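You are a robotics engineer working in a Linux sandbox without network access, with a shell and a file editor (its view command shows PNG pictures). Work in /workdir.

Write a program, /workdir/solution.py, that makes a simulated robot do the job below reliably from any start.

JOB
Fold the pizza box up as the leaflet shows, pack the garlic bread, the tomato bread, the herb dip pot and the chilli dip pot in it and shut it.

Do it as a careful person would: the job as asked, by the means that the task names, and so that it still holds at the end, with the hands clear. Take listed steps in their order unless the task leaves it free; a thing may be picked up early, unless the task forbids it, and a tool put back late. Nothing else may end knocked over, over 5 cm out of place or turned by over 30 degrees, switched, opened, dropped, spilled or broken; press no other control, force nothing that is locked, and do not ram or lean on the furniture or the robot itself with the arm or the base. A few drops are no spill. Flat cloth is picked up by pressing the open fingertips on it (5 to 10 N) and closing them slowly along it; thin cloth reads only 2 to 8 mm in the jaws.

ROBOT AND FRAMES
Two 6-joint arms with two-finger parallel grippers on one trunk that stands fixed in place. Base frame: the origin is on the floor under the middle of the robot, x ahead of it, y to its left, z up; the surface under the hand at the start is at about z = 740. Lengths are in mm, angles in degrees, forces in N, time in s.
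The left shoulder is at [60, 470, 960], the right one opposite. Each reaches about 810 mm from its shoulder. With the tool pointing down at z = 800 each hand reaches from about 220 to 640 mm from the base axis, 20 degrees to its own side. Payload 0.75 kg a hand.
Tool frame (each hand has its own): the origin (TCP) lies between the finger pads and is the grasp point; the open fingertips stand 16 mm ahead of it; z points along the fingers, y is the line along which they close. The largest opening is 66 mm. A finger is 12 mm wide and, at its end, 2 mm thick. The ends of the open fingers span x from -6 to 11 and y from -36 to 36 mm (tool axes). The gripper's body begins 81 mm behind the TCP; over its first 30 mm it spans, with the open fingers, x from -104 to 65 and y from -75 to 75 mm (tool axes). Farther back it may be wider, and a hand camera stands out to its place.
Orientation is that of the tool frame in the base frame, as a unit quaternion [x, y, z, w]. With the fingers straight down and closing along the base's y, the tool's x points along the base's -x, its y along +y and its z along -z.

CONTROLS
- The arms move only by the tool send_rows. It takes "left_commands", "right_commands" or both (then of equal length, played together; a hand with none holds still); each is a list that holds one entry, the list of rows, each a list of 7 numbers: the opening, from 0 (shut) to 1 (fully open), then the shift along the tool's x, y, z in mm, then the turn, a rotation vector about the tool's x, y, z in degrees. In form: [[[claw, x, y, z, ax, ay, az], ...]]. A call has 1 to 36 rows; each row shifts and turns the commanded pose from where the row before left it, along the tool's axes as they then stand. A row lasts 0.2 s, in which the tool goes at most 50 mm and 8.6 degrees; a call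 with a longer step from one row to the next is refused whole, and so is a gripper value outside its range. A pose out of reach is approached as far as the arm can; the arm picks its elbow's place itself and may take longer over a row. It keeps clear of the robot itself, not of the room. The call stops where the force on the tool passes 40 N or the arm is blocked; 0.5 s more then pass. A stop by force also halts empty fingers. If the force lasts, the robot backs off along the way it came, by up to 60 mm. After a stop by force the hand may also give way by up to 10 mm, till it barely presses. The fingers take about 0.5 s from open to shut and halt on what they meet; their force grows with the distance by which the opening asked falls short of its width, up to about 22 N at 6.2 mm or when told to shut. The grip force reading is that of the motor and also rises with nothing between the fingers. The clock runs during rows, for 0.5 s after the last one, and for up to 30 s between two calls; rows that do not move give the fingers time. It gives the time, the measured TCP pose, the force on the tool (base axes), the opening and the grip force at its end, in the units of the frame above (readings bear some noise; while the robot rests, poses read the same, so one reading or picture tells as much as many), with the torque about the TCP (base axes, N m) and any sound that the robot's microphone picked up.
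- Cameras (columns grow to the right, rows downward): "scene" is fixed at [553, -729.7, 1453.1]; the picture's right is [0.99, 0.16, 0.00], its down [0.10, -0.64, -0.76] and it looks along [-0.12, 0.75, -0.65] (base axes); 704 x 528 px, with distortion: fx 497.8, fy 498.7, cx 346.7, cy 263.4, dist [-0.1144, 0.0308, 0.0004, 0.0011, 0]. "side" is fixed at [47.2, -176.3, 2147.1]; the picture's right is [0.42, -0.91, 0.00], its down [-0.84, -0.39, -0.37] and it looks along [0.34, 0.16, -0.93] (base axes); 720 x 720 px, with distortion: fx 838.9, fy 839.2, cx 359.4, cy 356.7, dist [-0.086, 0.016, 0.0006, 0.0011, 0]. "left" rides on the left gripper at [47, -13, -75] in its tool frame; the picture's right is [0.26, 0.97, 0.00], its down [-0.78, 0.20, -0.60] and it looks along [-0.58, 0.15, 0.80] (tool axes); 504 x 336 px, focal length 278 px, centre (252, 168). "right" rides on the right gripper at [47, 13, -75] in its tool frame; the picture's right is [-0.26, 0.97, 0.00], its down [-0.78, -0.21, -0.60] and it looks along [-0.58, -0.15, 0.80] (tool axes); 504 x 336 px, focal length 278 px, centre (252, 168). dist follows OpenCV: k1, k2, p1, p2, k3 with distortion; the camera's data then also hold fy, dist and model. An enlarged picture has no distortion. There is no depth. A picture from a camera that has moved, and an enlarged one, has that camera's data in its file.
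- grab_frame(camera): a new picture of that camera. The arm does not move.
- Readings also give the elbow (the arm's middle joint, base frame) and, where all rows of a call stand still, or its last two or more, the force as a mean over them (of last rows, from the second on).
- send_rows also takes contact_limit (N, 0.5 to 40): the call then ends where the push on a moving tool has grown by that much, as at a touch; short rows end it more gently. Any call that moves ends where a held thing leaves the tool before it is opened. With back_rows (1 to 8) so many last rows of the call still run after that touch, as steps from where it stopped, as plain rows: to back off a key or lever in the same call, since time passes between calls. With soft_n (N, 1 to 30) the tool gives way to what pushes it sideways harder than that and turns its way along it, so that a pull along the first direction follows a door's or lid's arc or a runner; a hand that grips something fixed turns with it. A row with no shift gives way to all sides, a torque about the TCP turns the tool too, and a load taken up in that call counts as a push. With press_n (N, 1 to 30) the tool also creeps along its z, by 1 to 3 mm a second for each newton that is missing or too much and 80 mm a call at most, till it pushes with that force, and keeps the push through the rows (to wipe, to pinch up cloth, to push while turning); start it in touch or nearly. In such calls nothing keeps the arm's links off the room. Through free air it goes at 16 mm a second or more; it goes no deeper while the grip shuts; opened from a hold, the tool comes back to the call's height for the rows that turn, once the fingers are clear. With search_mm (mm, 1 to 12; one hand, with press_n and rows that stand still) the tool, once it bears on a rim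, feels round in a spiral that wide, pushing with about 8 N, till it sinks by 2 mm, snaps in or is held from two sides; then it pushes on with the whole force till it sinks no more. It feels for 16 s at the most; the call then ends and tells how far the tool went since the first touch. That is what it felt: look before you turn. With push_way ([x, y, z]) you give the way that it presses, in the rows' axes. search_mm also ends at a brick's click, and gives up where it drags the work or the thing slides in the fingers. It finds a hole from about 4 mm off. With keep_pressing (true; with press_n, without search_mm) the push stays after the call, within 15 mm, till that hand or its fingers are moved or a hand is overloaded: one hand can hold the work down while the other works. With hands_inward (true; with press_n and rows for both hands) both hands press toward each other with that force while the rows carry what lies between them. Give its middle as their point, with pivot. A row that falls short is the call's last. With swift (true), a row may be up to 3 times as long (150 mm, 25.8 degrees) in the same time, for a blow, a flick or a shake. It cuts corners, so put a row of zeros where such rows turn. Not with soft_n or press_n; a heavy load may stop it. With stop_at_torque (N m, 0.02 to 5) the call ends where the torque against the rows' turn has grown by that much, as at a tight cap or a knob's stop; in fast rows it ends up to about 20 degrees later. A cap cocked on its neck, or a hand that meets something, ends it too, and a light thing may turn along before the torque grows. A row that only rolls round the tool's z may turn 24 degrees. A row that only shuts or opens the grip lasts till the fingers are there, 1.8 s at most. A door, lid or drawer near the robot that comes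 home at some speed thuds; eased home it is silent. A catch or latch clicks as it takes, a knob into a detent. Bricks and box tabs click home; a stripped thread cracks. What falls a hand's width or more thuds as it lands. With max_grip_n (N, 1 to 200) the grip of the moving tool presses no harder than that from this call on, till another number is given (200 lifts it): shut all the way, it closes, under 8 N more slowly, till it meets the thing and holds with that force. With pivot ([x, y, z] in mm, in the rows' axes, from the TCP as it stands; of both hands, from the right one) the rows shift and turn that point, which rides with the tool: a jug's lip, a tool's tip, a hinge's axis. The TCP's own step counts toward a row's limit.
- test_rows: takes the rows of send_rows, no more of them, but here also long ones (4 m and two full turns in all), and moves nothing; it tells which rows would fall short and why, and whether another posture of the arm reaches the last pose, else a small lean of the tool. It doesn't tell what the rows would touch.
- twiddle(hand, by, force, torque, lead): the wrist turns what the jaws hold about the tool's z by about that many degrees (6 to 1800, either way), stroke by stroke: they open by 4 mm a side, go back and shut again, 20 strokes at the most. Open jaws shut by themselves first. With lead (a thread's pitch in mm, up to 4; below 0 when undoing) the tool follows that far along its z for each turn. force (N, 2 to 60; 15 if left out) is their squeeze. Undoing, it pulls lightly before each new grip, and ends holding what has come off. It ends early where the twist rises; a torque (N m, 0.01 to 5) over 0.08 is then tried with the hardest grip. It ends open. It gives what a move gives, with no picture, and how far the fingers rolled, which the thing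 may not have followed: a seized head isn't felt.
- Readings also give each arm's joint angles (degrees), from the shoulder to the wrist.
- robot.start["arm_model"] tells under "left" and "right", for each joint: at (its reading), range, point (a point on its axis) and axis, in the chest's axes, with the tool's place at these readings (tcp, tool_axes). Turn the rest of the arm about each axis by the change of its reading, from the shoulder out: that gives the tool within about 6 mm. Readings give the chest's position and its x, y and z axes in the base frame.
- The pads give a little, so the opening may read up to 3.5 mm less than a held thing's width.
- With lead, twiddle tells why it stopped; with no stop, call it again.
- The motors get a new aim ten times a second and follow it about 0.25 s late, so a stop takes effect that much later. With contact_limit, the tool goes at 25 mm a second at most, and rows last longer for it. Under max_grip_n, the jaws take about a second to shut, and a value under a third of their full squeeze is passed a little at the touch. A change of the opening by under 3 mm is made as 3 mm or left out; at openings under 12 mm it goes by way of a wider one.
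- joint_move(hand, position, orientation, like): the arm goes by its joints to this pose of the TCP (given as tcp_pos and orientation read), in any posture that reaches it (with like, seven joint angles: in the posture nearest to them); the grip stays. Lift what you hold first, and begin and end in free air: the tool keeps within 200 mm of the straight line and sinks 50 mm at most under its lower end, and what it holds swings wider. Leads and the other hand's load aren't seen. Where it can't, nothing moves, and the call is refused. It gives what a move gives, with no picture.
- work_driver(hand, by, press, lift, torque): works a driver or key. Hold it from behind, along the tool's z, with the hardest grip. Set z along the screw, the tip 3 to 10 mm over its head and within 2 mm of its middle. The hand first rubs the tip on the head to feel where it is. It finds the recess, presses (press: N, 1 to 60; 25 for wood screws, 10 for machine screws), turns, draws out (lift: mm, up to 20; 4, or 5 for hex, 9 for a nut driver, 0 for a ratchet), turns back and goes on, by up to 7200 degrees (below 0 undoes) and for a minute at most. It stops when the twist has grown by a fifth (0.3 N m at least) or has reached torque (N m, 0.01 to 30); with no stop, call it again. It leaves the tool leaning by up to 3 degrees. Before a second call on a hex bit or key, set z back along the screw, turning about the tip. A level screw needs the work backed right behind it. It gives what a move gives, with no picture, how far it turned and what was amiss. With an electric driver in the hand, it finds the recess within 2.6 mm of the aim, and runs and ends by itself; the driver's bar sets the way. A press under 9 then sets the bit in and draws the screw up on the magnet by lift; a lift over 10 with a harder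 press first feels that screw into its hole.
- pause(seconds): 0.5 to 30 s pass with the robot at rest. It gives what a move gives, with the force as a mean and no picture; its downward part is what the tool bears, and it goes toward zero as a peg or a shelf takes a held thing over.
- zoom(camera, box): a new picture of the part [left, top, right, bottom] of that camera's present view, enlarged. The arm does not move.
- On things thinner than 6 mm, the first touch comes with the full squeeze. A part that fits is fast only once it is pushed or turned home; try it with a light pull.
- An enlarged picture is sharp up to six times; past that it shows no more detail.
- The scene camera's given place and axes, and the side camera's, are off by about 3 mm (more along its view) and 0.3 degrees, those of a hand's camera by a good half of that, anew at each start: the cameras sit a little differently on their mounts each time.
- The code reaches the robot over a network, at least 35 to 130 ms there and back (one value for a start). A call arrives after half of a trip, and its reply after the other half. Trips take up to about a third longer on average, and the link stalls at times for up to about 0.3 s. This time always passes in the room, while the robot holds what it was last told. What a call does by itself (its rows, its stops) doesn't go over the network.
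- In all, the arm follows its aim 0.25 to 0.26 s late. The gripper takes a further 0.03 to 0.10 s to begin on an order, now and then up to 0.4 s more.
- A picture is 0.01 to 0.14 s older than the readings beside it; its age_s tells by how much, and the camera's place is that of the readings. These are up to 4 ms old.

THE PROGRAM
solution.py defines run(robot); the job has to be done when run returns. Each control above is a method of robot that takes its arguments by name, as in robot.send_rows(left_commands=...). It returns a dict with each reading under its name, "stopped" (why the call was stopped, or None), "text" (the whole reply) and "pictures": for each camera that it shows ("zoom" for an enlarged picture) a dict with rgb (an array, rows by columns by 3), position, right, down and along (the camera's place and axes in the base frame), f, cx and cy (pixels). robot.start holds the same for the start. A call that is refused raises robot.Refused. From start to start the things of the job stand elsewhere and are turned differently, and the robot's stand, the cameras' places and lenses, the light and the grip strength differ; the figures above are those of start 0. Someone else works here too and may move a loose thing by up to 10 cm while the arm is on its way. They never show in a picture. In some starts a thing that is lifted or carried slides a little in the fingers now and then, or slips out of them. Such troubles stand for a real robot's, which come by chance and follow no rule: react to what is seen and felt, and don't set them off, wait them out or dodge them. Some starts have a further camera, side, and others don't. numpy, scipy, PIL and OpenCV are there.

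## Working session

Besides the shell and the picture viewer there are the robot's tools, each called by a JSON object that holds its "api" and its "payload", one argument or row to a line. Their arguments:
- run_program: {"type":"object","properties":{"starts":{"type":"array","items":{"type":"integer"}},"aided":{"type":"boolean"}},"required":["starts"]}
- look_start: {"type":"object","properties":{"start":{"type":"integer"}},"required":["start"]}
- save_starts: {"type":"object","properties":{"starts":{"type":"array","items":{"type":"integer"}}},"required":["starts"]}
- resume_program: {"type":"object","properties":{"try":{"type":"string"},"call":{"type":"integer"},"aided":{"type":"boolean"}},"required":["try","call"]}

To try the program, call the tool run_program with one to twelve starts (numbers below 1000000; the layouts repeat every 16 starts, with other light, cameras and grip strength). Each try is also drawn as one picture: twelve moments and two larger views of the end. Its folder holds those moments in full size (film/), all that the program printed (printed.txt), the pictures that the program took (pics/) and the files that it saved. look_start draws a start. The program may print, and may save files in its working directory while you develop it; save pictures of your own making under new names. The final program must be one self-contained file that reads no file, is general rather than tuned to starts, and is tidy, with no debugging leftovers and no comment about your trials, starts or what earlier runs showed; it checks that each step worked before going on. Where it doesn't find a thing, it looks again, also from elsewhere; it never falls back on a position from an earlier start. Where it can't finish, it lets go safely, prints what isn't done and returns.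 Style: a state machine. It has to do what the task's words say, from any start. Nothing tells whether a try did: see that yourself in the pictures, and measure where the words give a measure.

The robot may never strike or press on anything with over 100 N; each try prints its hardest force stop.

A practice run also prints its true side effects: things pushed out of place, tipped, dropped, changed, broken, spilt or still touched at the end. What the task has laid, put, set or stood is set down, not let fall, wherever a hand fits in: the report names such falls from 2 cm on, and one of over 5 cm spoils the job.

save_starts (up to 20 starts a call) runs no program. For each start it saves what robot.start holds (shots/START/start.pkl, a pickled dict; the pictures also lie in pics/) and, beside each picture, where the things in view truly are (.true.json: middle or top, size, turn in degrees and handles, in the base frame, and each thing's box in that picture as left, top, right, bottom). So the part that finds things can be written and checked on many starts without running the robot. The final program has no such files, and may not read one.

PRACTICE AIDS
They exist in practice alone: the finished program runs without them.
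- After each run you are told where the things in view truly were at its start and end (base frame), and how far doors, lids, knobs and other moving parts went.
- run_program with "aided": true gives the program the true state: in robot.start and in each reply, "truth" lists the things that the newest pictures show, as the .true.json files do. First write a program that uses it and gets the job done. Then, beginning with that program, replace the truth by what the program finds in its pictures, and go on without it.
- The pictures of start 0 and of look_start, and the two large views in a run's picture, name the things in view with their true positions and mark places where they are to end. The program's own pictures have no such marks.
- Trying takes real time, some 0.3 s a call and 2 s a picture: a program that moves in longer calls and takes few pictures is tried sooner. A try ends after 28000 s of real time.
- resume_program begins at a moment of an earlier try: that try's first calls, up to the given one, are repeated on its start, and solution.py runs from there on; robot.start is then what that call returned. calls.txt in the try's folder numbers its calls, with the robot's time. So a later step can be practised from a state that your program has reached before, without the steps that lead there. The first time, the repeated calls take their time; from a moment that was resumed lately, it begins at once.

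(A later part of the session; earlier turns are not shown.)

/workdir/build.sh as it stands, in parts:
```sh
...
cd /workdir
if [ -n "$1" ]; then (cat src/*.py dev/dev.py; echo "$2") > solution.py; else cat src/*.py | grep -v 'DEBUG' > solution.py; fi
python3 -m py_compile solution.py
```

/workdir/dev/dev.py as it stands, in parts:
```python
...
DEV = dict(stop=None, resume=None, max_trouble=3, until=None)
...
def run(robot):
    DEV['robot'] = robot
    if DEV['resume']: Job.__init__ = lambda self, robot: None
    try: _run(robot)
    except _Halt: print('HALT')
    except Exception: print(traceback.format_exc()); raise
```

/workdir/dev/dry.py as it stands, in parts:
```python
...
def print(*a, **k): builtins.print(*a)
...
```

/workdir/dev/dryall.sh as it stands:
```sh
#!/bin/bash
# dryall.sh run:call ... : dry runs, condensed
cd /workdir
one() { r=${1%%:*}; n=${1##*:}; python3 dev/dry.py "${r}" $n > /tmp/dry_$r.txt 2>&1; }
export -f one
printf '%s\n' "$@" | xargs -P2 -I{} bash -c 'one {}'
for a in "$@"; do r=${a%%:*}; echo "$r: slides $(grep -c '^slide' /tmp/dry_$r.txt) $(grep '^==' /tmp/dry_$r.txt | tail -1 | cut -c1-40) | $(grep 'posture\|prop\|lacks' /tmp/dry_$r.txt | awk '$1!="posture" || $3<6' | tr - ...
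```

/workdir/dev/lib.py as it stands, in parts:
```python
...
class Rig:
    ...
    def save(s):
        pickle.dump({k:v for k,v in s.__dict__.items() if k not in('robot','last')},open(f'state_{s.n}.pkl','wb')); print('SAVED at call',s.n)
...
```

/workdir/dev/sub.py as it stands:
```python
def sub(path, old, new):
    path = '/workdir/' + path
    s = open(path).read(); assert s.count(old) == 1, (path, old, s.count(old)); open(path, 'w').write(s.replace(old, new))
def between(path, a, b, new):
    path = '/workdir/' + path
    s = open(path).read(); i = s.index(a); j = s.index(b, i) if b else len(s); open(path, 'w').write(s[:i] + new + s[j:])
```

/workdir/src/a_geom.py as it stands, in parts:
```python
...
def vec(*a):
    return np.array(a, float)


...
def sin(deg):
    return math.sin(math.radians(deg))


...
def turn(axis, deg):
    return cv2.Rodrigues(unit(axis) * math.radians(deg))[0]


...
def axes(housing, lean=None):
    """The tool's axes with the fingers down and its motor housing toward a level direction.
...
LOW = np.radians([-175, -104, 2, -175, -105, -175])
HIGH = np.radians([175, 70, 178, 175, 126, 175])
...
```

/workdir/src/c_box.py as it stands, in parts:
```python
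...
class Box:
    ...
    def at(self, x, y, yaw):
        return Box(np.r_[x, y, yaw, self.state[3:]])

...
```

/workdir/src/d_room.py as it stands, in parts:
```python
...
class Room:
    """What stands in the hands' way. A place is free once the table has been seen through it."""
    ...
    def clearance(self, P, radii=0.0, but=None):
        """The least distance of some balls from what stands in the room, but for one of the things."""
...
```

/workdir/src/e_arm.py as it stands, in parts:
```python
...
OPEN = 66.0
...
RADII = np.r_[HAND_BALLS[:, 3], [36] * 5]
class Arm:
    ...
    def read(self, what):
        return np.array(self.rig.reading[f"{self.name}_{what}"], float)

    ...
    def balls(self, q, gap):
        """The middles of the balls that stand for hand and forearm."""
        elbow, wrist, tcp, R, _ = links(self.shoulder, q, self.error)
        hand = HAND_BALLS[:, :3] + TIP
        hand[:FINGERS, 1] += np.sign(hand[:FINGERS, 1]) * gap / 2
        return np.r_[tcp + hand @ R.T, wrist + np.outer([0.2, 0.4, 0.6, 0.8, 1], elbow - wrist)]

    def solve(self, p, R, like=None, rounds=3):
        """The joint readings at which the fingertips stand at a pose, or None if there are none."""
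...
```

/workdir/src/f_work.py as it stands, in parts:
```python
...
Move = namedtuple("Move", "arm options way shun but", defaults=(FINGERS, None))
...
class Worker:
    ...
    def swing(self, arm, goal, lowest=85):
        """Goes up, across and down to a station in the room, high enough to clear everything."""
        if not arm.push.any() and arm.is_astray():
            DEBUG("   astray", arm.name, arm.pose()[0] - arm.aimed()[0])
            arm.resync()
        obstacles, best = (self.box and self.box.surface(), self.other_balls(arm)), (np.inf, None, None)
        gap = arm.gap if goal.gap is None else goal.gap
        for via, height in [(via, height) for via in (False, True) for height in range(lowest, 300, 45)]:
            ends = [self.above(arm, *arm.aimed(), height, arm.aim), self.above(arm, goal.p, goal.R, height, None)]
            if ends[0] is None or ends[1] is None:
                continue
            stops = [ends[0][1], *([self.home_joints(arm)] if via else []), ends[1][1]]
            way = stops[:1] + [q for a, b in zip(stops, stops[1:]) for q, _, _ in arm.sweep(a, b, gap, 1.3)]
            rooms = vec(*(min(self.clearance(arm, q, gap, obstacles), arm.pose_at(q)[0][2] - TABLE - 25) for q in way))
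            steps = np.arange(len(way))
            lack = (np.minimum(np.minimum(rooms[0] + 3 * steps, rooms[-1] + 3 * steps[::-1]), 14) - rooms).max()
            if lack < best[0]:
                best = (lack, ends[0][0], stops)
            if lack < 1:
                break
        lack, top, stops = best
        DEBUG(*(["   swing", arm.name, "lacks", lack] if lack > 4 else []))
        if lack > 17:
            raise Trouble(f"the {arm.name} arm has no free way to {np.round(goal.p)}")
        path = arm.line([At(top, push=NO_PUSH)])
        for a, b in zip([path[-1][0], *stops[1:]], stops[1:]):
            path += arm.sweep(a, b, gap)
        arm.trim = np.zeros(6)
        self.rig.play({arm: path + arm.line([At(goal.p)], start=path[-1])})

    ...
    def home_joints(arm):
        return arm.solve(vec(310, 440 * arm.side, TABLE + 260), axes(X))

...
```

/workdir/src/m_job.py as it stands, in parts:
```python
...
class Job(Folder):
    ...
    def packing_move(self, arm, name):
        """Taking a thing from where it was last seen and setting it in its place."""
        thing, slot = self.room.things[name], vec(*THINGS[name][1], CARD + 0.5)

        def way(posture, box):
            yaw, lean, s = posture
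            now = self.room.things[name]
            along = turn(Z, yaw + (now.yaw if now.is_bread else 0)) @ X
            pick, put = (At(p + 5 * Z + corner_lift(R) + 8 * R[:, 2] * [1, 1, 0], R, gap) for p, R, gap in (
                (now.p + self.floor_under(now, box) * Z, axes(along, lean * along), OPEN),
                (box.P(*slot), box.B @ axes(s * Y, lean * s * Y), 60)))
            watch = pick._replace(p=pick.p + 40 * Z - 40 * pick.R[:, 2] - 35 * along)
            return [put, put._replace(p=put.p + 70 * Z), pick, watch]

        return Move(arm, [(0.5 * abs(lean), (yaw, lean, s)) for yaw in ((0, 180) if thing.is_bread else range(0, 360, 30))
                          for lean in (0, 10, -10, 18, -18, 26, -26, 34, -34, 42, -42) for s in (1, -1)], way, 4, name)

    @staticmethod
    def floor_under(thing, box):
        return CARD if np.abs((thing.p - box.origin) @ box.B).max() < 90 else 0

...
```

```bash
cd /workdir && EXTRA=/workdir/dev/why.py python3 dev/dry.py 102_start8 60 2>&1 | tail -28 | cut -c1-220; grep "^edge" runs/102_start8/log.txt; dev/dryall.sh 095_start{2,4,6}:60 072_start0:60
```

```text
   pinch the front wall 8
   posture right 8 0
     limits prepare bend high 8
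== fold_wings @449 t=733 cpu=6 [424. 125.   0.]
== fold_wings @459 t=754 cpu=6 [424. 125.   0.]
     limits prepare pry high 14
== fold_wings @478 t=784 cpu=6 [424. 125.   0.]
== fold_wings @488 t=807 cpu=6 [424. 125.   0.]
== fold_wings @498 t=828 cpu=7 [424. 125.   0.]
     limits prepare bend other 13
== fold_wings @509 t=846 cpu=7 [424. 125.   0.]
== lift_lid_off @509 t=846 cpu=7 [424. 125.   0.]
== pack @513 t=854 cpu=7 [424. 125.   0.]
== pack @527 t=878 cpu=7 [424. 125.   0.]
NOROOM edge 305.0 inset 95 None
404.0 65 slide True | NO high 4 elbow 11 room -4; high 4 elbow 11 room -4 box 9
404.0 110 slide True | NO high 4 elbow 11 room -4; high 4 elbow 11 room -4 box 9
404.0 155 slide True | NO high 4 elbow 11 room -4; high 4 elbow 11 room -4 box 9
404.0 200 slide True | NO high 4 elbow 11 room -4; high 4 elbow 11 room -4 box 9
404.0 245 slide True | NO high 4 elbow 11 room -4; high 4 elbow 11 room -4 box 9
449.0 65 slide True | NO high 4 elbow 11 room -4; high 4 elbow 11 room -4 box 9
449.0 110 slide True | NO high 4 elbow 11 room -4; high 4 elbow 11 room -4 box 9
449.0 155 slide True | NO high 4 elbow 11 room -4; high 4 elbow 11 room -4 box 9
449.0 200 slide True | NO high 4 elbow 11 room -4; high 4 elbow 11 room -4 box 9
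449.0 245 slide True | NO high 4 elbow 11 room -4; high 4 elbow 11 room -4 box 9
While packing: there is no place for the box that suits the next move
   at arrange < arrange < pack
HALT
edge 305.0 garl 611,398,-1 s0.78; toma 647,502,-1 s0.77; herb 517,-305,0 s0.86; chil 682,-244,0 s0.76;
095_start2: slides 7 == check @598 t=1013 cpu=10 [420. 140.   |  | The box is folded, packed and shut. 
095_start4: slides 5 == check @575 t=972 cpu=11 [375. 215.    |  posture left 4 26  | The box is folded, packed and shut. 
095_start6: slides 6 == check @594 t=1012 cpu=11 [429. 200.   |  posture right 5 13  | The box is folded, packed and shut. 
072_start0: slides 7 == check @593 t=1006 cpu=9 [375. 185.    |  | The box is folded, packed and shut. 
```

```bash
cd /workdir && cat > /tmp/x8.py <<'EOF'
exec(open('/workdir/dev/why.py').read())
def exp(self):
    self.box = self.box.at(424, 125, 0)
    for a in self.rig.arms: a.aim = self.home_joints(a)
    m = self.packing_move(self.left, 'tomato bread')
    for c, p in m.options:
        if p[2] == 1:
            s = ''
            for k, st in enumerate(m.way(p, self.box)):
                q = self.left.solve(st.p, st.R)
                if q is None: s += ' | none'; continue
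                b = self.left.balls(q, 66); d = map_coordinates(self.room.distance, ((b - Room.CORNER) / 10).T, order=1, mode='nearest') - RADII
                s += f' | {np.degrees(min((q - LOW).min(), (HIGH - q).min())):.0f} e{np.degrees(0.8 * (q[2] - 0.4)):.0f} r{d.min():.0f}@{d.argmin()} t{self.room.clearance(b, RADII, "tomato bread"):.0f}'
            if p[1] * (1 if p[0] else -1) >= 0: print(p, s)
DEV['exp'] = exp
EOF
EXTRA=/tmp/x8.py python3 dev/dry.py 102_start8 60 | cut -c1-170; python3 - <<'EOF'
from PIL import Image
import glob
a=Image.open('/workdir/runs/102_start8/room.png').convert('RGB'); f=sorted(glob.glob('/workdir/runs/102_start8/pics/*scene*.png'))[0]; b=Image.open(f).convert('RGB')
im=Image.new('RGB',(a.width+b.width,max(a.height,b.height))); im.paste(a,(0,0)); im.paste(b,(a.width,0)); im.save('/tmp/a.png')
EOF
```

```text
resume 102_start8 60
(0, 0, 1)  | 33 e58 r125@10 t125 | 38 e56 r127@10 t127 | 4 e11 r-7@10 t-7 | 21 e25 r3@10 t3
(0, -10, 1)  | 29 e52 r125@10 t125 | 31 e50 r127@10 t127 | 14 e28 r-7@10 t-7 | 30 e40 r2@10 t2
(0, -18, 1)  | 25 e46 r125@10 t125 | 28 e45 r126@10 t126 | 19 e38 r-7@10 t-7 | 36 e49 r3@10 t3
(0, -26, 1)  | 21 e41 r125@10 t125 | 26 e40 r126@10 t126 | 23 e45 r-7@10 t-7 | 40 e57 r4@10 t4
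(0, -34, 1)  | 15 e35 r125@10 t125 | 23 e34 r125@10 t125 | 25 e51 r-7@10 t-7 | 42 e64 r-2@10 t-2
(0, -42, 1)  | 9 e28 r111@18 t111 | 17 e28 r125@10 t125 | 26 e56 r-8@10 t-8 | 43 e70 r-8@10 t-8
(180, 0, 1)  | 33 e58 r125@10 t125 | 38 e56 r127@10 t127 | none | none
(180, 10, 1)  | 36 e63 r125@10 t125 | 44 e62 r127@10 t127 | none | none
(180, 18, 1)  | 37 e66 r125@10 t125 | 46 e65 r126@10 t126 | none | none
(180, 26, 1)  | 37 e69 r125@10 t125 | 47 e69 r126@10 t126 | none | none
(180, 34, 1)  | 36 e72 r125@10 t125 | 47 e72 r125@10 t125 | 10 e53 r-7@8 t-7 | 3 e50 r-5@8 t-5
(180, 42, 1)  | 35 e74 r125@10 t125 | 46 e74 r125@10 t125 | 26 e58 r-8@8 t-8 | 21 e56 r-7@8 t-7
HALT
```

View /tmp/a.png

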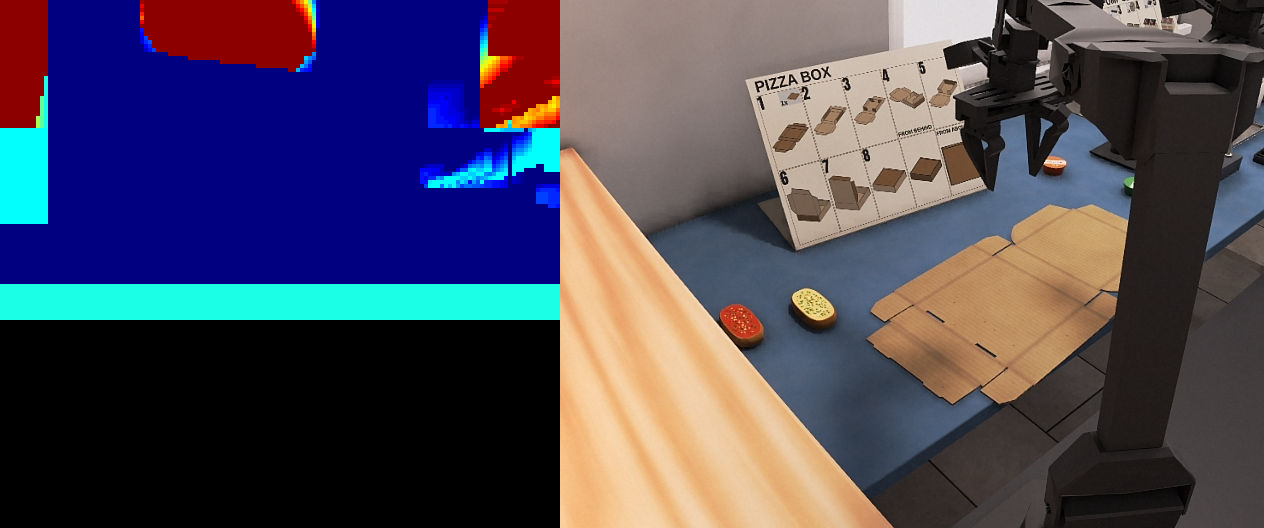

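```bash
cd /workdir && cat > /tmp/e4.py <<'EOF'
exec(open('dev/sub.py').read())
G, F, D, M = 'src/g_fold.py', 'src/f_work.py', 'src/d_room.py', 'src/m_job.py'
sub(M, 'yaw, lean, s = posture', 'yaw, cant, lean, s = posture')
sub(M, '(now.p + self.floor_under(now, box) * Z, axes(along, lean * along), OPEN),', '(now.p + (self.floor_under(now, box) + 20 * abs(sin(cant))) * Z, turn(along, cant) @ axes(along, lean * along), OPEN),')
sub(M, '''        return Move(arm, [(0.5 * abs(lean), (yaw, lean, s)) for yaw in ((0, 180) if thing.is_bread else range(0, 360, 30))
                          for lean in (0, 10, -10, 18, -18, 26, -26, 34, -34, 42, -42) for s in (1, -1)], way, 4, name)
''', '''        grips = product((0, 180), (0, 5, -5, 10, -10)) if thing.is_bread else product(range(0, 360, 30), [0])
        return Move(arm, [(0.5 * abs(lean) + 1.4 * abs(cant), (yaw, cant, lean, s)) for yaw, cant in grips
                          for lean in (0, 10, -10, 18, -18, 26, -26, 34, -34, 42, -42) for s in (1, -1)], way, 4, name)
''')
sub(F, '''        for via, height in [(via, height) for via in (False, True) for height in range(lowest, 300, 45)]:''', '''        for via, height in product((False, True), range(lowest, 300, 45)):''')
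EOF
python3 /tmp/e4.py; sed -n 1,25p src/a_geom.py
```

```text
"""Folds a pizza box from its blank, packs two breads and two dip pots in it and shuts it."""
import math
from collections import Counter, namedtuple
from contextlib import suppress

import cv2
import numpy as np
from scipy.ndimage import distance_transform_edt, map_coordinates
from scipy.optimize import least_squares
from scipy.spatial.distance import cdist
from scipy.spatial.transform import Rotation

TABLE = 740.0
X, Y, Z = np.eye(3)
HANDS = ("left", "right")


class Trouble(Exception):
    """A move has not gone as planned."""


class Stopped(Trouble):
    """The robot has cut a move short."""
```

```bash
cd /workdir && sed -i 's/^from contextlib import suppress$/from contextlib import suppress\nfrom itertools import product/' src/a_geom.py && dev/dryall.sh 102_start8:60 && EXTRA=/tmp/ex1.py python3 dev/dry.py 102_start9 60 2>&1 | cut -c1-150 | head -50
```

```text
102_start8: slides 9 == check @614 t=1056 cpu=14 [409. 200.   |  posture left 4 7  | The box is folded, packed and shut. 
resume 102_start9 60
458.6 140.4 -3 left 8
458.6 140.4 -3 right 8
448.5 138.5 3.6 left 8
448.5 138.5 3.6 right 8
366 99 -7 left 8
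366 99 -7 right 8
488 186 4 left 8
488 186 4 right 8
445 60 -33 left 8
445 60 -33 right 8
484 86 -25 left 8
484 86 -25 right 8
387 186 -5 left 8
387 186 -5 right 8
411 154 -20 left 8
411 154 -20 right 8
370 60 5 left 8
370 60 5 right 8
490 60 5 left 8
490 60 5 right 8
HALT
```

```bash
cd /workdir && cat > /tmp/e5.py <<'EOF'
exec(open('dev/sub.py').read())
G, F, D, M = 'src/g_fold.py', 'src/f_work.py', 'src/d_room.py', 'src/m_job.py'
sub(F, 'for via, height in product((False, True), range(lowest, 300, 45)):', 'for via, height in product(range(3), range(lowest, 300, 45)):')
sub(F, '''            stops = [ends[0][1], *([self.home_joints(arm)] if via else []), ends[1][1]]
''', '''            detours = [], [self.home_joints(arm)], [q - vec(0, 0.35, 0, 0, 0, 0) for _, q in ends]
            stops = [ends[0][1], *detours[via], ends[1][1]]
''')
sub('dev/dev.py', '''    DEV['robot'] = robot
''', '''    DEV['robot'] = robot
    if DEV.get('auto') and robot.start['time_s'] < 1: DEV['resume'] = None
''')
EOF
python3 /tmp/e5.py; grep -n "^LOW\|^HIGH" src/a_geom.py; dev/dryall.sh 102_start{3,7}:60; ./build.sh dev "DEV.update(max_trouble=4, auto=1, resume=[('102_start3',348),('102_start7',535)])"; mkdir -p backup/src_110; cp src/*.py backup/src_110/
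```

```text
99:LOW = np.radians([-175, -104, 2, -175, -105, -175])
100:HIGH = np.radians([175, 70, 178, 175, 126, 175])
102_start3: slides 8 == check @605 t=1025 cpu=12 [375. 215.   |  | The box is folded, packed and shut. 
102_start7: slides 5 == check @576 t=981 cpu=8 [420. 125.   0 |  posture left 5 18 posture right 5 0  | The box is folded, packed and shut. 
```

{"api": "run_program", "payload": {
  "starts": [161,162,163,165,167,168,169,170,171,173,174,175],
  "aided": true
}}

```text
start 161: the program ran to its end; ended at 1648 s after 758 calls; force stops 0; side effects: none; picture: runs/110_start161/film.png
truly, at the start (base frame, mm): pizza box middle [366.0, 99.0, 741.0], turned 173.0 degrees; garlic bread middle [299.0, 477.0, 750.0], turned -86.0 degrees; pizza box inside top [366.0, 98.0, 743.0], turned 173.0 degrees; tomato bread middle [551.0, 505.0, 750.0], turned -66.0 degrees; herb dip pot middle [448.0, -315.0, 751.0], turned -81.0 degrees; chilli dip pot middle [648.0, -183.0, 751.0], turned -80.0 degrees; pizza box back wall middle [351.0, -20.0, 741.0], turned to -0.0 degrees (shut 90.0, open 0.0); pizza box lid middle [337.0, -135.0, 741.0], turned to 0.0 degrees (shut 90.0, open 0.0); pizza box left back ear middle [466.0, -34.0, 741.0], turned to 0.0 degrees (shut 90.0, open 0.0); pizza box right back ear middle [237.0, -6.0, 741.0], turned to 0.0 degrees (shut 90.0, open 0.0); pizza box left lid wing middle [442.0, -151.0, 741.0], turned to 0.0 degrees (shut 90.0, open 0.0); pizza box right lid wing middle [232.0, -125.0, 741.0], turned to 0.0 degrees (shut 90.0, open 0.0); pizza box left side middle [481.0, 85.0, 741.0], turned to 0.0 degrees (shut 90.0, open 0.0); pizza box right side middle [251.0, 113.0, 741.0], turned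 to 0.0 degrees (shut 90.0, open 0.0); pizza box inner wall middle [387.0, 273.0, 741.0], turned to 0.0 degrees (shut 90.0, open 0.0); pizza box wall top middle [384.0, 247.0, 741.0], turned to -0.0 degrees (shut 90.0, open 0.0)
truly, at the end (base frame, mm): pizza box middle [428.0, 176.0, 741.0], turned -178.0 degrees; garlic bread middle [460.0, 204.0, 753.0], turned -179.0 degrees; pizza box inside top [428.0, 175.0, 743.0], turned -178.0 degrees; tomato bread middle [390.0, 203.0, 753.0], turned 2.0 degrees; herb dip pot middle [463.0, 124.0, 754.0], turned 129.0 degrees; chilli dip pot middle [397.0, 126.0, 754.0], turned -19.0 degrees; pump barrel middle [355.0, -492.0, 794.0], turned -90.0 degrees; pump barrel middle [355.0, -382.0, 794.0], turned -90.0 degrees; pump plunger middle [355.0, -438.0, 811.0], turned -90.0 degrees; pump plunger middle [355.0, -548.0, 811.0], turned -90.0 degrees; pizza box wall top middle [425.0, 270.0, 790.0], turned to 86.6 degrees (shut 90.0, open 0.0); pizza box right front ear middle [363.0, 268.0, 766.0], turned to 89.6 degrees (shut 90.0, open 0.0); pizza box front wall middle [425.0, 273.0, 766.0], turned to 89.4 degrees (shut 90.0, open 0.0); pizza box inner wall middle [425.0, 266.0, 766.0], turned to 92.5 degrees (shut 90.0, open 0.0); pizza box lid flap middle [425.0, 262.0, 765.0], turned to 87.6 degrees (shut 90.0, open 0.0); sauce jar middle [520.0, -545.0, 780.0], turned -93.0 degrees
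truly, parts that move: pizza box back wall turns from 90 (shut) to 0 (open) degrees: -0 at the start, -0.8 to 90.6 on the way, 89.2 at the end; pizza box lid turns from 90 (shut) to 0 (open) degrees: 0 at the start, -8.8 to 92.5 on the way, 92.5 at the end; pizza box left back ear turns from 90 (shut) to 0 (open) degrees: 0 at the start, -24.1 to 153.8 on the way, 89.5 at the end; pizza box right back ear turns from 90 (shut) to 0 (open) degrees: 0 at the start, -32.9 to 153.5 on the way, 89.5 at the end; pizza box left lid wing turns from 90 (shut) to 0 (open) degrees: 0 at the start, 0 to 172 on the way, 102 at the end; pizza box right lid wing turns from 90 (shut) to 0 (open) degrees: 0 at the start, 0 to 167.4 on the way, 88.7 at the end; pizza box left side turns from 90 (shut) to 0 (open) degrees: 0 at the start, 0 to 144.9 on the way, 89.4 at the end; pizza box right side turns from 90 (shut) to 0 (open) degrees: 0 at the start, 0 to 147.9 on the way, 89.4 at the end
While locking the inner wall: the box does not look as expected
The box is folded, packed and shut.

start 162: the program ran to its end; ended at 1676 s after 822 calls; force stops 2, the hardest at 46 N; side effects: none; picture: runs/110_start162/film.png
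truly, at the start (base frame, mm): pizza box middle [411.0, 154.0, 741.0], turned 159.0 degrees; garlic bread middle [466.0, 466.0, 750.0], turned -105.0 degrees; pizza box inside top [410.0, 153.0, 743.0], turned 159.0 degrees; tomato bread middle [671.0, 419.0, 750.0], turned -102.0 degrees; herb dip pot middle [401.0, -296.0, 751.0], turned -76.0 degrees; chilli dip pot middle [588.0, -284.0, 751.0], turned -108.0 degrees; pizza box right side middle [303.0, 195.0, 741.0], turned to 0.0 degrees (shut 90.0, open 0.0); pizza box right front ear middle [346.0, 309.0, 741.0], turned to -0.0 degrees (shut 90.0, open 0.0); pizza box lid middle [328.0, -67.0, 741.0], turned to 0.0 degrees (shut 90.0, open 0.0); pizza box right lid wing middle [228.0, -33.0, 741.0], turned to 0.0 degrees (shut 90.0, open 0.0); pizza box front wall middle [453.0, 267.0, 741.0], turned to -0.0 degrees (shut 90.0, open 0.0); pizza box wall top middle [463.0, 293.0, 741.0], turned to 0.0 degrees (shut 90.0, open 0.0); pizza box back wall middle [369.0, 41.0, 741.0], turned to -0.0 degrees (shut 90.0, open 0.0); pizza box lid flap middle [289.0, -171.0, 741.0], turned to 0.0 degrees (shut 90.0, open 0.0); pizza box right back ear middle [261.0, 82.0, 741.0], turned to 0.0 degrees (shut 90.0, open 0.0); pizza box inner wall middle [472.0, 318.0, 741.0], turned to 0.0 degrees (shut 90.0, open 0.0)
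truly, at the end (base frame, mm): pizza box middle [423.0, 139.0, 741.0], turned -180.0 degrees; garlic bread middle [457.0, 162.0, 753.0], turned -180.0 degrees; pizza box inside top [423.0, 137.0, 743.0], turned -180.0 degrees; tomato bread middle [387.0, 168.0, 753.0], turned 2.0 degrees; herb dip pot middle [459.0, 86.0, 754.0], turned -167.0 degrees; chilli dip pot middle [393.0, 87.0, 754.0], turned -16.0 degrees; pump barrel middle [355.0, -492.0, 794.0], turned -90.0 degrees; pump barrel middle [355.0, -382.0, 794.0], turned -90.0 degrees; pump plunger middle [355.0, -438.0, 811.0], turned -90.0 degrees; pump plunger middle [355.0, -548.0, 811.0], turned -90.0 degrees; pizza box wall top middle [422.0, 232.0, 790.0], turned to 85.4 degrees (shut 90.0, open 0.0); pizza box right front ear middle [360.0, 232.0, 766.0], turned to 89.6 degrees (shut 90.0, open 0.0); pizza box front wall middle [422.0, 235.0, 766.0], turned to 89.4 degrees (shut 90.0, open 0.0); sauce jar middle [520.0, -545.0, 780.0], turned -93.0 degrees; pizza box inner wall middle [422.0, 228.0, 766.0], turned to 93.7 degrees (shut 90.0, open 0.0); pump lid middle [511.0, -416.0, 768.0], turned -86.0 degrees
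truly, parts that move: pizza box right side turns from 90 (shut) to 0 (open) degrees: 0 at the start, 0 to 148.3 on the way, 89.5 at the end; pizza box right front ear turns from 90 (shut) to 0 (open) degrees: -0 at the start, -34.7 to 147 on the way, 89.6 at the end; pizza box lid turns from 90 (shut) to 0 (open) degrees: 0 at the start, -11.7 to 93.5 on the way, 93.5 at the end; pizza box right lid wing turns from 90 (shut) to 0 (open) degrees: 0 at the start, 0 to 171.6 on the way, 94.1 at the end; pizza box front wall turns from 90 (shut) to 0 (open) degrees: -0 at the start, -0.2 to 90.5 on the way, 89.4 at the end; pizza box wall top turns from 90 (shut) to 0 (open) degrees: 0 at the start, -0.1 to 97.5 on the way, 85.4 at the end; pizza box back wall turns from 90 (shut) to 0 (open) degrees: -0 at the start, -0.9 to 90.6 on the way, 87.5 at the end; pizza box lid flap turns from 90 (shut) to 0 (open) degrees: 0 at the start, -20 to 126.6 on the way, 86.2 at the end
While raising the front wall: stopped in row 1 (right hand): the force on the tool passed its limit at 40 N (the readings are from after the stop); the commanded pose is now the measured one
The box is folded, packed and shut.

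start 163: the program ran to its end; ended at 1667 s after 788 calls; force stops 0; side effects: none; picture: runs/110_start163/film.png
truly, at the start (base frame, mm): pizza box middle [485.0, 182.0, 741.0], turned -176.0 degrees; garlic bread middle [350.0, 481.0, 750.0], turned -114.0 degrees; pizza box inside top [486.0, 181.0, 743.0], turned -176.0 degrees; tomato bread middle [637.0, 473.0, 750.0], turned -93.0 degrees; herb dip pot middle [395.0, -296.0, 751.0], turned -83.0 degrees; chilli dip pot middle [642.0, -185.0, 751.0], turned -112.0 degrees; pizza box right lid wing middle [396.0, -64.0, 741.0], turned to 0.0 degrees (shut 90.0, open 0.0); pizza box right back ear middle [378.0, 54.0, 741.0], turned to 0.0 degrees (shut 90.0, open 0.0); pizza box lid middle [502.0, -54.0, 741.0], turned to 0.0 degrees (shut 90.0, open 0.0); pizza box back wall middle [494.0, 62.0, 741.0], turned to -0.0 degrees (shut 90.0, open 0.0); pizza box right front ear middle [362.0, 296.0, 741.0], turned to -0.0 degrees (shut 90.0, open 0.0); pizza box right side middle [370.0, 174.0, 741.0], turned to 0.0 degrees (shut 90.0, open 0.0); pizza box lid flap middle [509.0, -164.0, 741.0], turned to 0.0 degrees (shut 90.0, open 0.0); pizza box wall top middle [475.0, 330.0, 741.0], turned to -0.0 degrees (shut 90.0, open 0.0); pizza box front wall middle [477.0, 303.0, 741.0], turned to -0.0 degrees (shut 90.0, open 0.0); pizza box inner wall middle [473.0, 357.0, 741.0], turned to 0.0 degrees (shut 90.0, open 0.0)
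truly, at the end (base frame, mm): pizza box middle [389.0, 220.0, 741.0], turned -179.0 degrees; garlic bread middle [421.0, 249.0, 753.0], turned -178.0 degrees; pizza box inside top [389.0, 218.0, 743.0], turned -179.0 degrees; tomato bread middle [350.0, 250.0, 753.0], turned 2.0 degrees; herb dip pot middle [429.0, 166.0, 754.0], turned 156.0 degrees; chilli dip pot middle [354.0, 172.0, 754.0], turned -51.0 degrees; pump barrel middle [405.0, -492.0, 794.0], turned -90.0 degrees; pump barrel middle [405.0, -382.0, 794.0], turned -90.0 degrees; pump plunger middle [405.0, -438.0, 811.0], turned -90.0 degrees; pump plunger middle [405.0, -548.0, 811.0], turned -90.0 degrees; pizza box wall top middle [388.0, 313.0, 790.0], turned to 85.1 degrees (shut 90.0, open 0.0); pizza box right front ear middle [325.0, 312.0, 766.0], turned to 89.6 degrees (shut 90.0, open 0.0); pizza box front wall middle [388.0, 317.0, 766.0], turned to 89.4 degrees (shut 90.0, open 0.0); pizza box inner wall middle [388.0, 310.0, 766.0], turned to 94.0 degrees (shut 90.0, open 0.0); pizza box lid flap middle [388.0, 305.0, 763.0], turned to 85.8 degrees (shut 90.0, open 0.0); pizza box left front ear middle [450.0, 314.0, 766.0], turned to 89.6 degrees (shut 90.0, open 0.0)
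truly, parts that move: pizza box right lid wing turns from 90 (shut) to 0 (open) degrees: 0 at the start, 0 to 164.2 on the way, 93.6 at the end; pizza box right back ear turns from 90 (shut) to 0 (open) degrees: 0 at the start, -35.7 to 154.6 on the way, 89.7 at the end; pizza box lid turns from 90 (shut) to 0 (open) degrees: 0 at the start, -11.5 to 94 on the way, 94 at the end; pizza box back wall turns from 90 (shut) to 0 (open) degrees: -0 at the start, -0.8 to 90.6 on the way, 88 at the end; pizza box right front ear turns from 90 (shut) to 0 (open) degrees: -0 at the start, -35.7 to 154.4 on the way, 89.6 at the end; pizza box right side turns from 90 (shut) to 0 (open) degrees: 0 at the start, 0 to 148.5 on the way, 89.5 at the end; pizza box lid flap turns from 90 (shut) to 0 (open) degrees: 0 at the start, -20.2 to 126 on the way, 85.8 at the end; pizza box wall top turns from 90 (shut) to 0 (open) degrees: -0 at the start, -0.1 to 97.4 on the way, 85.1 at the end
The box is folded, packed and shut.

start 165: the program ran to its end; ended at 1714 s after 796 calls; force stops 0; side effects: none; picture: runs/110_start165/film.png
truly, at the start (base frame, mm): pizza box middle [481.0, 116.0, 741.0], turned -179.0 degrees; garlic bread middle [457.0, 434.0, 750.0], turned -86.0 degrees; pizza box inside top [481.0, 114.0, 743.0], turned -179.0 degrees; tomato bread middle [592.0, 399.0, 750.0], turned -94.0 degrees; herb dip pot middle [540.0, -309.0, 751.0], turned -72.0 degrees; chilli dip pot middle [693.0, -250.0, 751.0], turned -72.0 degrees; pizza box right front ear middle [363.0, 236.0, 741.0], turned to -0.0 degrees (shut 90.0, open 0.0); pizza box right side middle [365.0, 114.0, 741.0], turned to 0.0 degrees (shut 90.0, open 0.0); pizza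 box front wall middle [479.0, 237.0, 741.0], turned to -0.0 degrees (shut 90.0, open 0.0); pizza box wall top middle [478.0, 264.0, 741.0], turned to -0.0 degrees (shut 90.0, open 0.0); pizza box inner wall middle [478.0, 291.0, 741.0], turned to 0.0 degrees (shut 90.0, open 0.0); pizza box right lid wing middle [380.0, -126.0, 741.0], turned to 0.0 degrees (shut 90.0, open 0.0); pizza box right back ear middle [368.0, -7.0, 741.0], turned to 0.0 degrees (shut 90.0, open 0.0); pizza box left front ear middle [594.0, 240.0, 741.0], turned to -0.0 degrees (shut 90.0, open 0.0); pizza box lid middle [486.0, -120.0, 741.0], turned to 0.0 degrees (shut 90.0, open 0.0); pizza box back wall middle [483.0, -5.0, 741.0], turned to -0.0 degrees (shut 90.0, open 0.0)
truly, at the end (base frame, mm): pizza box middle [421.0, 201.0, 741.0], turned -180.0 degrees; garlic bread middle [458.0, 232.0, 753.0], turned 179.0 degrees; pizza box inside top [421.0, 199.0, 743.0], turned -180.0 degrees; tomato bread middle [386.0, 240.0, 753.0], turned 1.0 degrees; herb dip pot middle [455.0, 153.0, 754.0], turned -163.0 degrees; chilli dip pot middle [389.0, 154.0, 754.0], turned -12.0 degrees; pump barrel middle [455.0, -492.0, 794.0], turned -90.0 degrees; pump plunger middle [455.0, -438.0, 811.0], turned -90.0 degrees; pump barrel middle [455.0, -382.0, 794.0], turned -90.0 degrees; pizza box right front ear middle [301.0, 304.0, 766.0], turned to -68.6 degrees (shut 90.0, open 0.0); pump plunger middle [455.0, -548.0, 811.0], turned -90.0 degrees; pizza box wall top middle [420.0, 294.0, 790.0], turned to 86.5 degrees (shut 90.0, open 0.0); pizza box front wall middle [420.0, 298.0, 766.0], turned to 89.3 degrees (shut 90.0, open 0.0); pizza box lid flap middle [420.0, 286.0, 771.0],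 turned to 87.2 degrees (shut 90.0, open 0.0); pizza box inner wall middle [420.0, 290.0, 766.0], turned to 92.7 degrees (shut 90.0, open 0.0); pizza box left front ear middle [483.0, 295.0, 766.0], turned to 89.6 degrees (shut 90.0, open 0.0)
truly, parts that move: pizza box right front ear turns from 90 (shut) to 0 (open) degrees: -0 at the start, -77.4 to -0 on the way, -68.6 at the end; pizza box right side turns from 90 (shut) to 0 (open) degrees: 0 at the start, 0 to 160.5 on the way, 90 at the end; pizza box front wall turns from 90 (shut) to 0 (open) degrees: -0 at the start, -0.2 to 90.5 on the way, 89.3 at the end; pizza box wall top turns from 90 (shut) to 0 (open) degrees: -0 at the start, -0.1 to 98 on the way, 86.5 at the end; pizza box inner wall turns from 90 (shut) to 0 (open) degrees: 0 at the start, -2.4 to 106.3 on the way, 92.7 at the end; pizza box right lid wing turns from 90 (shut) to 0 (open) degrees: 0 at the start, 0 to 168.4 on the way, 88.7 at the end; pizza box right back ear turns from 90 (shut) to 0 (open) degrees: 0 at the start, -77.4 to 148.8 on the way, 89.4 at the end; pizza box left front ear turns from 90 (shut) to 0 (open) degrees: -0 at the start, -24.7 to 151.7 on the way, 89.6 at the end
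While raising the side walls: the box does not look as expected
The box is folded, packed and shut.

start 167: the program ran to its end; ended at 1778 s after 856 calls; force stops 1, the hardest at 40 N; side effects: none; picture: runs/110_start167/film.png
truly, at the start (base frame, mm): pizza box middle [488.0, 145.0, 741.0], turned 171.0 degrees; garlic bread middle [342.0, 406.0, 750.0], turned -54.0 degrees; pizza box inside top [488.0, 144.0, 743.0], turned 171.0 degrees; tomato bread middle [632.0, 476.0, 750.0], turned -93.0 degrees; herb dip pot middle [453.0, -300.0, 751.0], turned -60.0 degrees; chilli dip pot middle [591.0, -276.0, 751.0], turned -118.0 degrees; pizza box right front ear middle [394.0, 285.0, 741.0], turned to -0.0 degrees (shut 90.0, open 0.0); pizza box right lid wing middle [345.0, -74.0, 741.0], turned to 0.0 degrees (shut 90.0, open 0.0); pizza box front wall middle [508.0, 265.0, 741.0], turned to -0.0 degrees (shut 90.0, open 0.0); pizza box right back ear middle [355.0, 45.0, 741.0], turned to 0.0 degrees (shut 90.0, open 0.0); pizza box wall top middle [512.0, 292.0, 741.0], turned to -0.0 degrees (shut 90.0, open 0.0); pizza box right side middle [374.0, 164.0, 741.0], turned to 0.0 degrees (shut 90.0, open 0.0); pizza box inner wall middle [517.0, 318.0, 741.0], turned to 0.0 degrees (shut 90.0, open 0.0); pizza box lid middle [450.0, -88.0, 741.0], turned to 0.0 degrees (shut 90.0, open 0.0); pizza box back wall middle [469.0, 26.0, 741.0], turned to -0.0 degrees (shut 90.0, open 0.0); pizza box lid flap middle [433.0, -197.0, 741.0], turned to 0.0 degrees (shut 90.0, open 0.0)
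truly, at the end (base frame, mm): pizza box middle [425.0, 139.0, 741.0], turned -178.0 degrees; garlic bread middle [462.0, 170.0, 753.0], turned -178.0 degrees; pizza box inside top [425.0, 137.0, 743.0], turned -178.0 degrees; tomato bread middle [388.0, 168.0, 753.0], turned 2.0 degrees; herb dip pot middle [462.0, 97.0, 754.0], turned 153.0 degrees; chilli dip pot middle [392.0, 90.0, 754.0], turned -26.0 degrees; pump barrel middle [355.0, -382.0, 794.0], turned -90.0 degrees; pump plunger middle [355.0, -438.0, 811.0], turned -90.0 degrees; pump barrel middle [355.0, -492.0, 794.0], turned -90.0 degrees; pump plunger middle [355.0, -548.0, 811.0], turned -90.0 degrees; pizza box wall top middle [423.0, 232.0, 790.0], turned to 78.7 degrees (shut 90.0, open 0.0); pizza box right front ear middle [360.0, 230.0, 766.0], turned to 89.6 degrees (shut 90.0, open 0.0); sauce jar middle [520.0, -545.0, 780.0], turned -93.0 degrees; pump lid middle [511.0, -416.0, 768.0], turned -86.0 degrees; pizza box front wall middle [422.0, 236.0, 766.0], turned to 89.5 degrees (shut 90.0, open 0.0); pizza box inner wall middle [423.0, 228.0, 767.0], turned to 100.3 degrees (shut 90.0, open 0.0)
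truly, parts that move: pizza box right front ear turns from 90 (shut) to 0 (open) degrees: -0 at the start, -44.7 to 151.1 on the way, 89.6 at the end; pizza box right lid wing turns from 90 (shut) to 0 (open) degrees: 0 at the start, 0 to 169.5 on the way, 94.8 at the end; pizza box front wall turns from 90 (shut) to 0 (open) degrees: -0 at the start, -0.2 to 90.5 on the way, 89.5 at the end; pizza box right back ear turns from 90 (shut) to 0 (open) degrees: 0 at the start, -44.6 to 153.1 on the way, 90 at the end; pizza box wall top turns from 90 (shut) to 0 (open) degrees: -0 at the start, -0.1 to 97.4 on the way, 78.7 at the end; pizza box right side turns from 90 (shut) to 0 (open) degrees: 0 at the start, 0 to 150.7 on the way, 89.5 at the end; pizza box inner wall turns from 90 (shut) to 0 (open) degrees: 0 at the start, -3.1 to 109.3 on the way, 100.3 at the end; pizza box lid turns from 90 (shut) to 0 (open) degrees: 0 at the start, -15.1 to 93.4 on the way, 93.4 at the end
While locking the inner wall: the box does not look as expected
While locking the inner wall: stopped in row 7 (left hand): the force on the tool passed its limit at 40 N (the readings are from after the stop); the commanded pose is now the measured one
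The box is folded, packed and shut.

start 168: the program ran to its end; ended at 1469 s after 695 calls; force stops 0; side effects: none; picture: runs/110_start168/film.png
truly, at the start (base frame, mm): pizza box middle [446.0, 170.0, 741.0], turned -176.0 degrees; garlic bread middle [613.0, 402.0, 750.0], turned -90.0 degrees; pizza box inside top [446.0, 169.0, 743.0], turned -176.0 degrees; tomato bread middle [649.0, 506.0, 750.0], turned -90.0 degrees; herb dip pot middle [519.0, -301.0, 751.0], turned -71.0 degrees; chilli dip pot middle [684.0, -240.0, 751.0], turned -134.0 degrees; pizza box inner wall middle [432.0, 345.0, 741.0], turned to 0.0 degrees (shut 90.0, open 0.0); pizza box wall top middle [434.0, 318.0, 741.0], turned to -0.0 degrees (shut 90.0, open 0.0); pizza box right lid wing middle [358.0, -76.0, 741.0], turned to 0.0 degrees (shut 90.0, open 0.0); pizza box front wall middle [437.0, 291.0, 741.0], turned to -0.0 degrees (shut 90.0, open 0.0); pizza box right back ear middle [340.0, 42.0, 741.0], turned to 0.0 degrees (shut 90.0, open 0.0); pizza box right front ear middle [321.0, 284.0, 741.0], turned to -0.0 degrees (shut 90.0, open 0.0); pizza box lid middle [464.0, -65.0, 741.0], turned to 0.0 degrees (shut 90.0, open 0.0); pizza box left front ear middle [552.0, 301.0, 741.0], turned to -0.0 degrees (shut 90.0, open 0.0); pizza box back wall middle [455.0, 50.0, 741.0], turned to -0.0 degrees (shut 90.0, open 0.0); pizza box lid flap middle [472.0, -176.0, 741.0], turned to 0.0 degrees (shut 90.0, open 0.0)
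truly, at the end (base frame, mm): pizza box middle [418.0, 192.0, 741.0], turned -180.0 degrees; garlic bread middle [449.0, 217.0, 753.0], turned -178.0 degrees; pizza box inside top [418.0, 191.0, 743.0], turned -180.0 degrees; tomato bread middle [380.0, 223.0, 753.0], turned 1.0 degrees; herb dip pot middle [453.0, 136.0, 754.0], turned -160.0 degrees; chilli dip pot middle [383.0, 144.0, 754.0], turned -74.0 degrees; pump barrel middle [455.0, -492.0, 794.0], turned -90.0 degrees; pump plunger middle [455.0, -438.0, 811.0], turned -90.0 degrees; pump barrel middle [455.0, -382.0, 794.0], turned -90.0 degrees; pump plunger middle [455.0, -548.0, 811.0], turned -90.0 degrees; pizza box wall top middle [417.0, 286.0, 790.0], turned to 89.3 degrees (shut 90.0, open 0.0); pizza box right front ear middle [355.0, 285.0, 766.0], turned to 89.6 degrees (shut 90.0, open 0.0); pizza box front wall middle [417.0, 289.0, 766.0], turned to 89.4 degrees (shut 90.0, open 0.0); pizza box inner wall middle [417.0, 282.0, 766.0], turned to 89.9 degrees (shut 90.0, open 0.0); pizza box lid flap middle [417.0, 278.0, 763.0], turned to 85.3 degrees (shut 90.0, open 0.0); pizza box left front ear middle [480.0, 286.0, 766.0], turned to 89.6 degrees (shut 90.0, open 0.0)
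truly, parts that move: pizza box inner wall turns from 90 (shut) to 0 (open) degrees: 0 at the start, -3.6 to 108.2 on the way, 89.9 at the end; pizza box wall top turns from 90 (shut) to 0 (open) degrees: -0 at the start, -0.1 to 97.5 on the way, 89.3 at the end; pizza box right lid wing turns from 90 (shut) to 0 (open) degrees: 0 at the start, 0 to 164.8 on the way, 87.8 at the end; pizza box front wall turns from 90 (shut) to 0 (open) degrees: -0 at the start, -0.2 to 90.5 on the way, 89.4 at the end; pizza box right back ear turns from 90 (shut) to 0 (open) degrees: 0 at the start, -37.8 to 153.8 on the way, 89.4 at the end; pizza box right front ear turns from 90 (shut) to 0 (open) degrees: -0 at the start, -37.9 to 152.2 on the way, 89.6 at the end; pizza box lid turns from 90 (shut) to 0 (open) degrees: 0 at the start, -12.7 to 94.4 on the way, 94.4 at the end; pizza box left front ear turns from 90 (shut) to 0 (open) degrees: -0 at the start, -26.7 to 151.2 on the way, 89.6 at the end
The box is folded, packed and shut.

start 169: the program ran to its end; ended at 1586 s after 761 calls; force stops 0; side effects: none; picture: runs/110_start169/film.png
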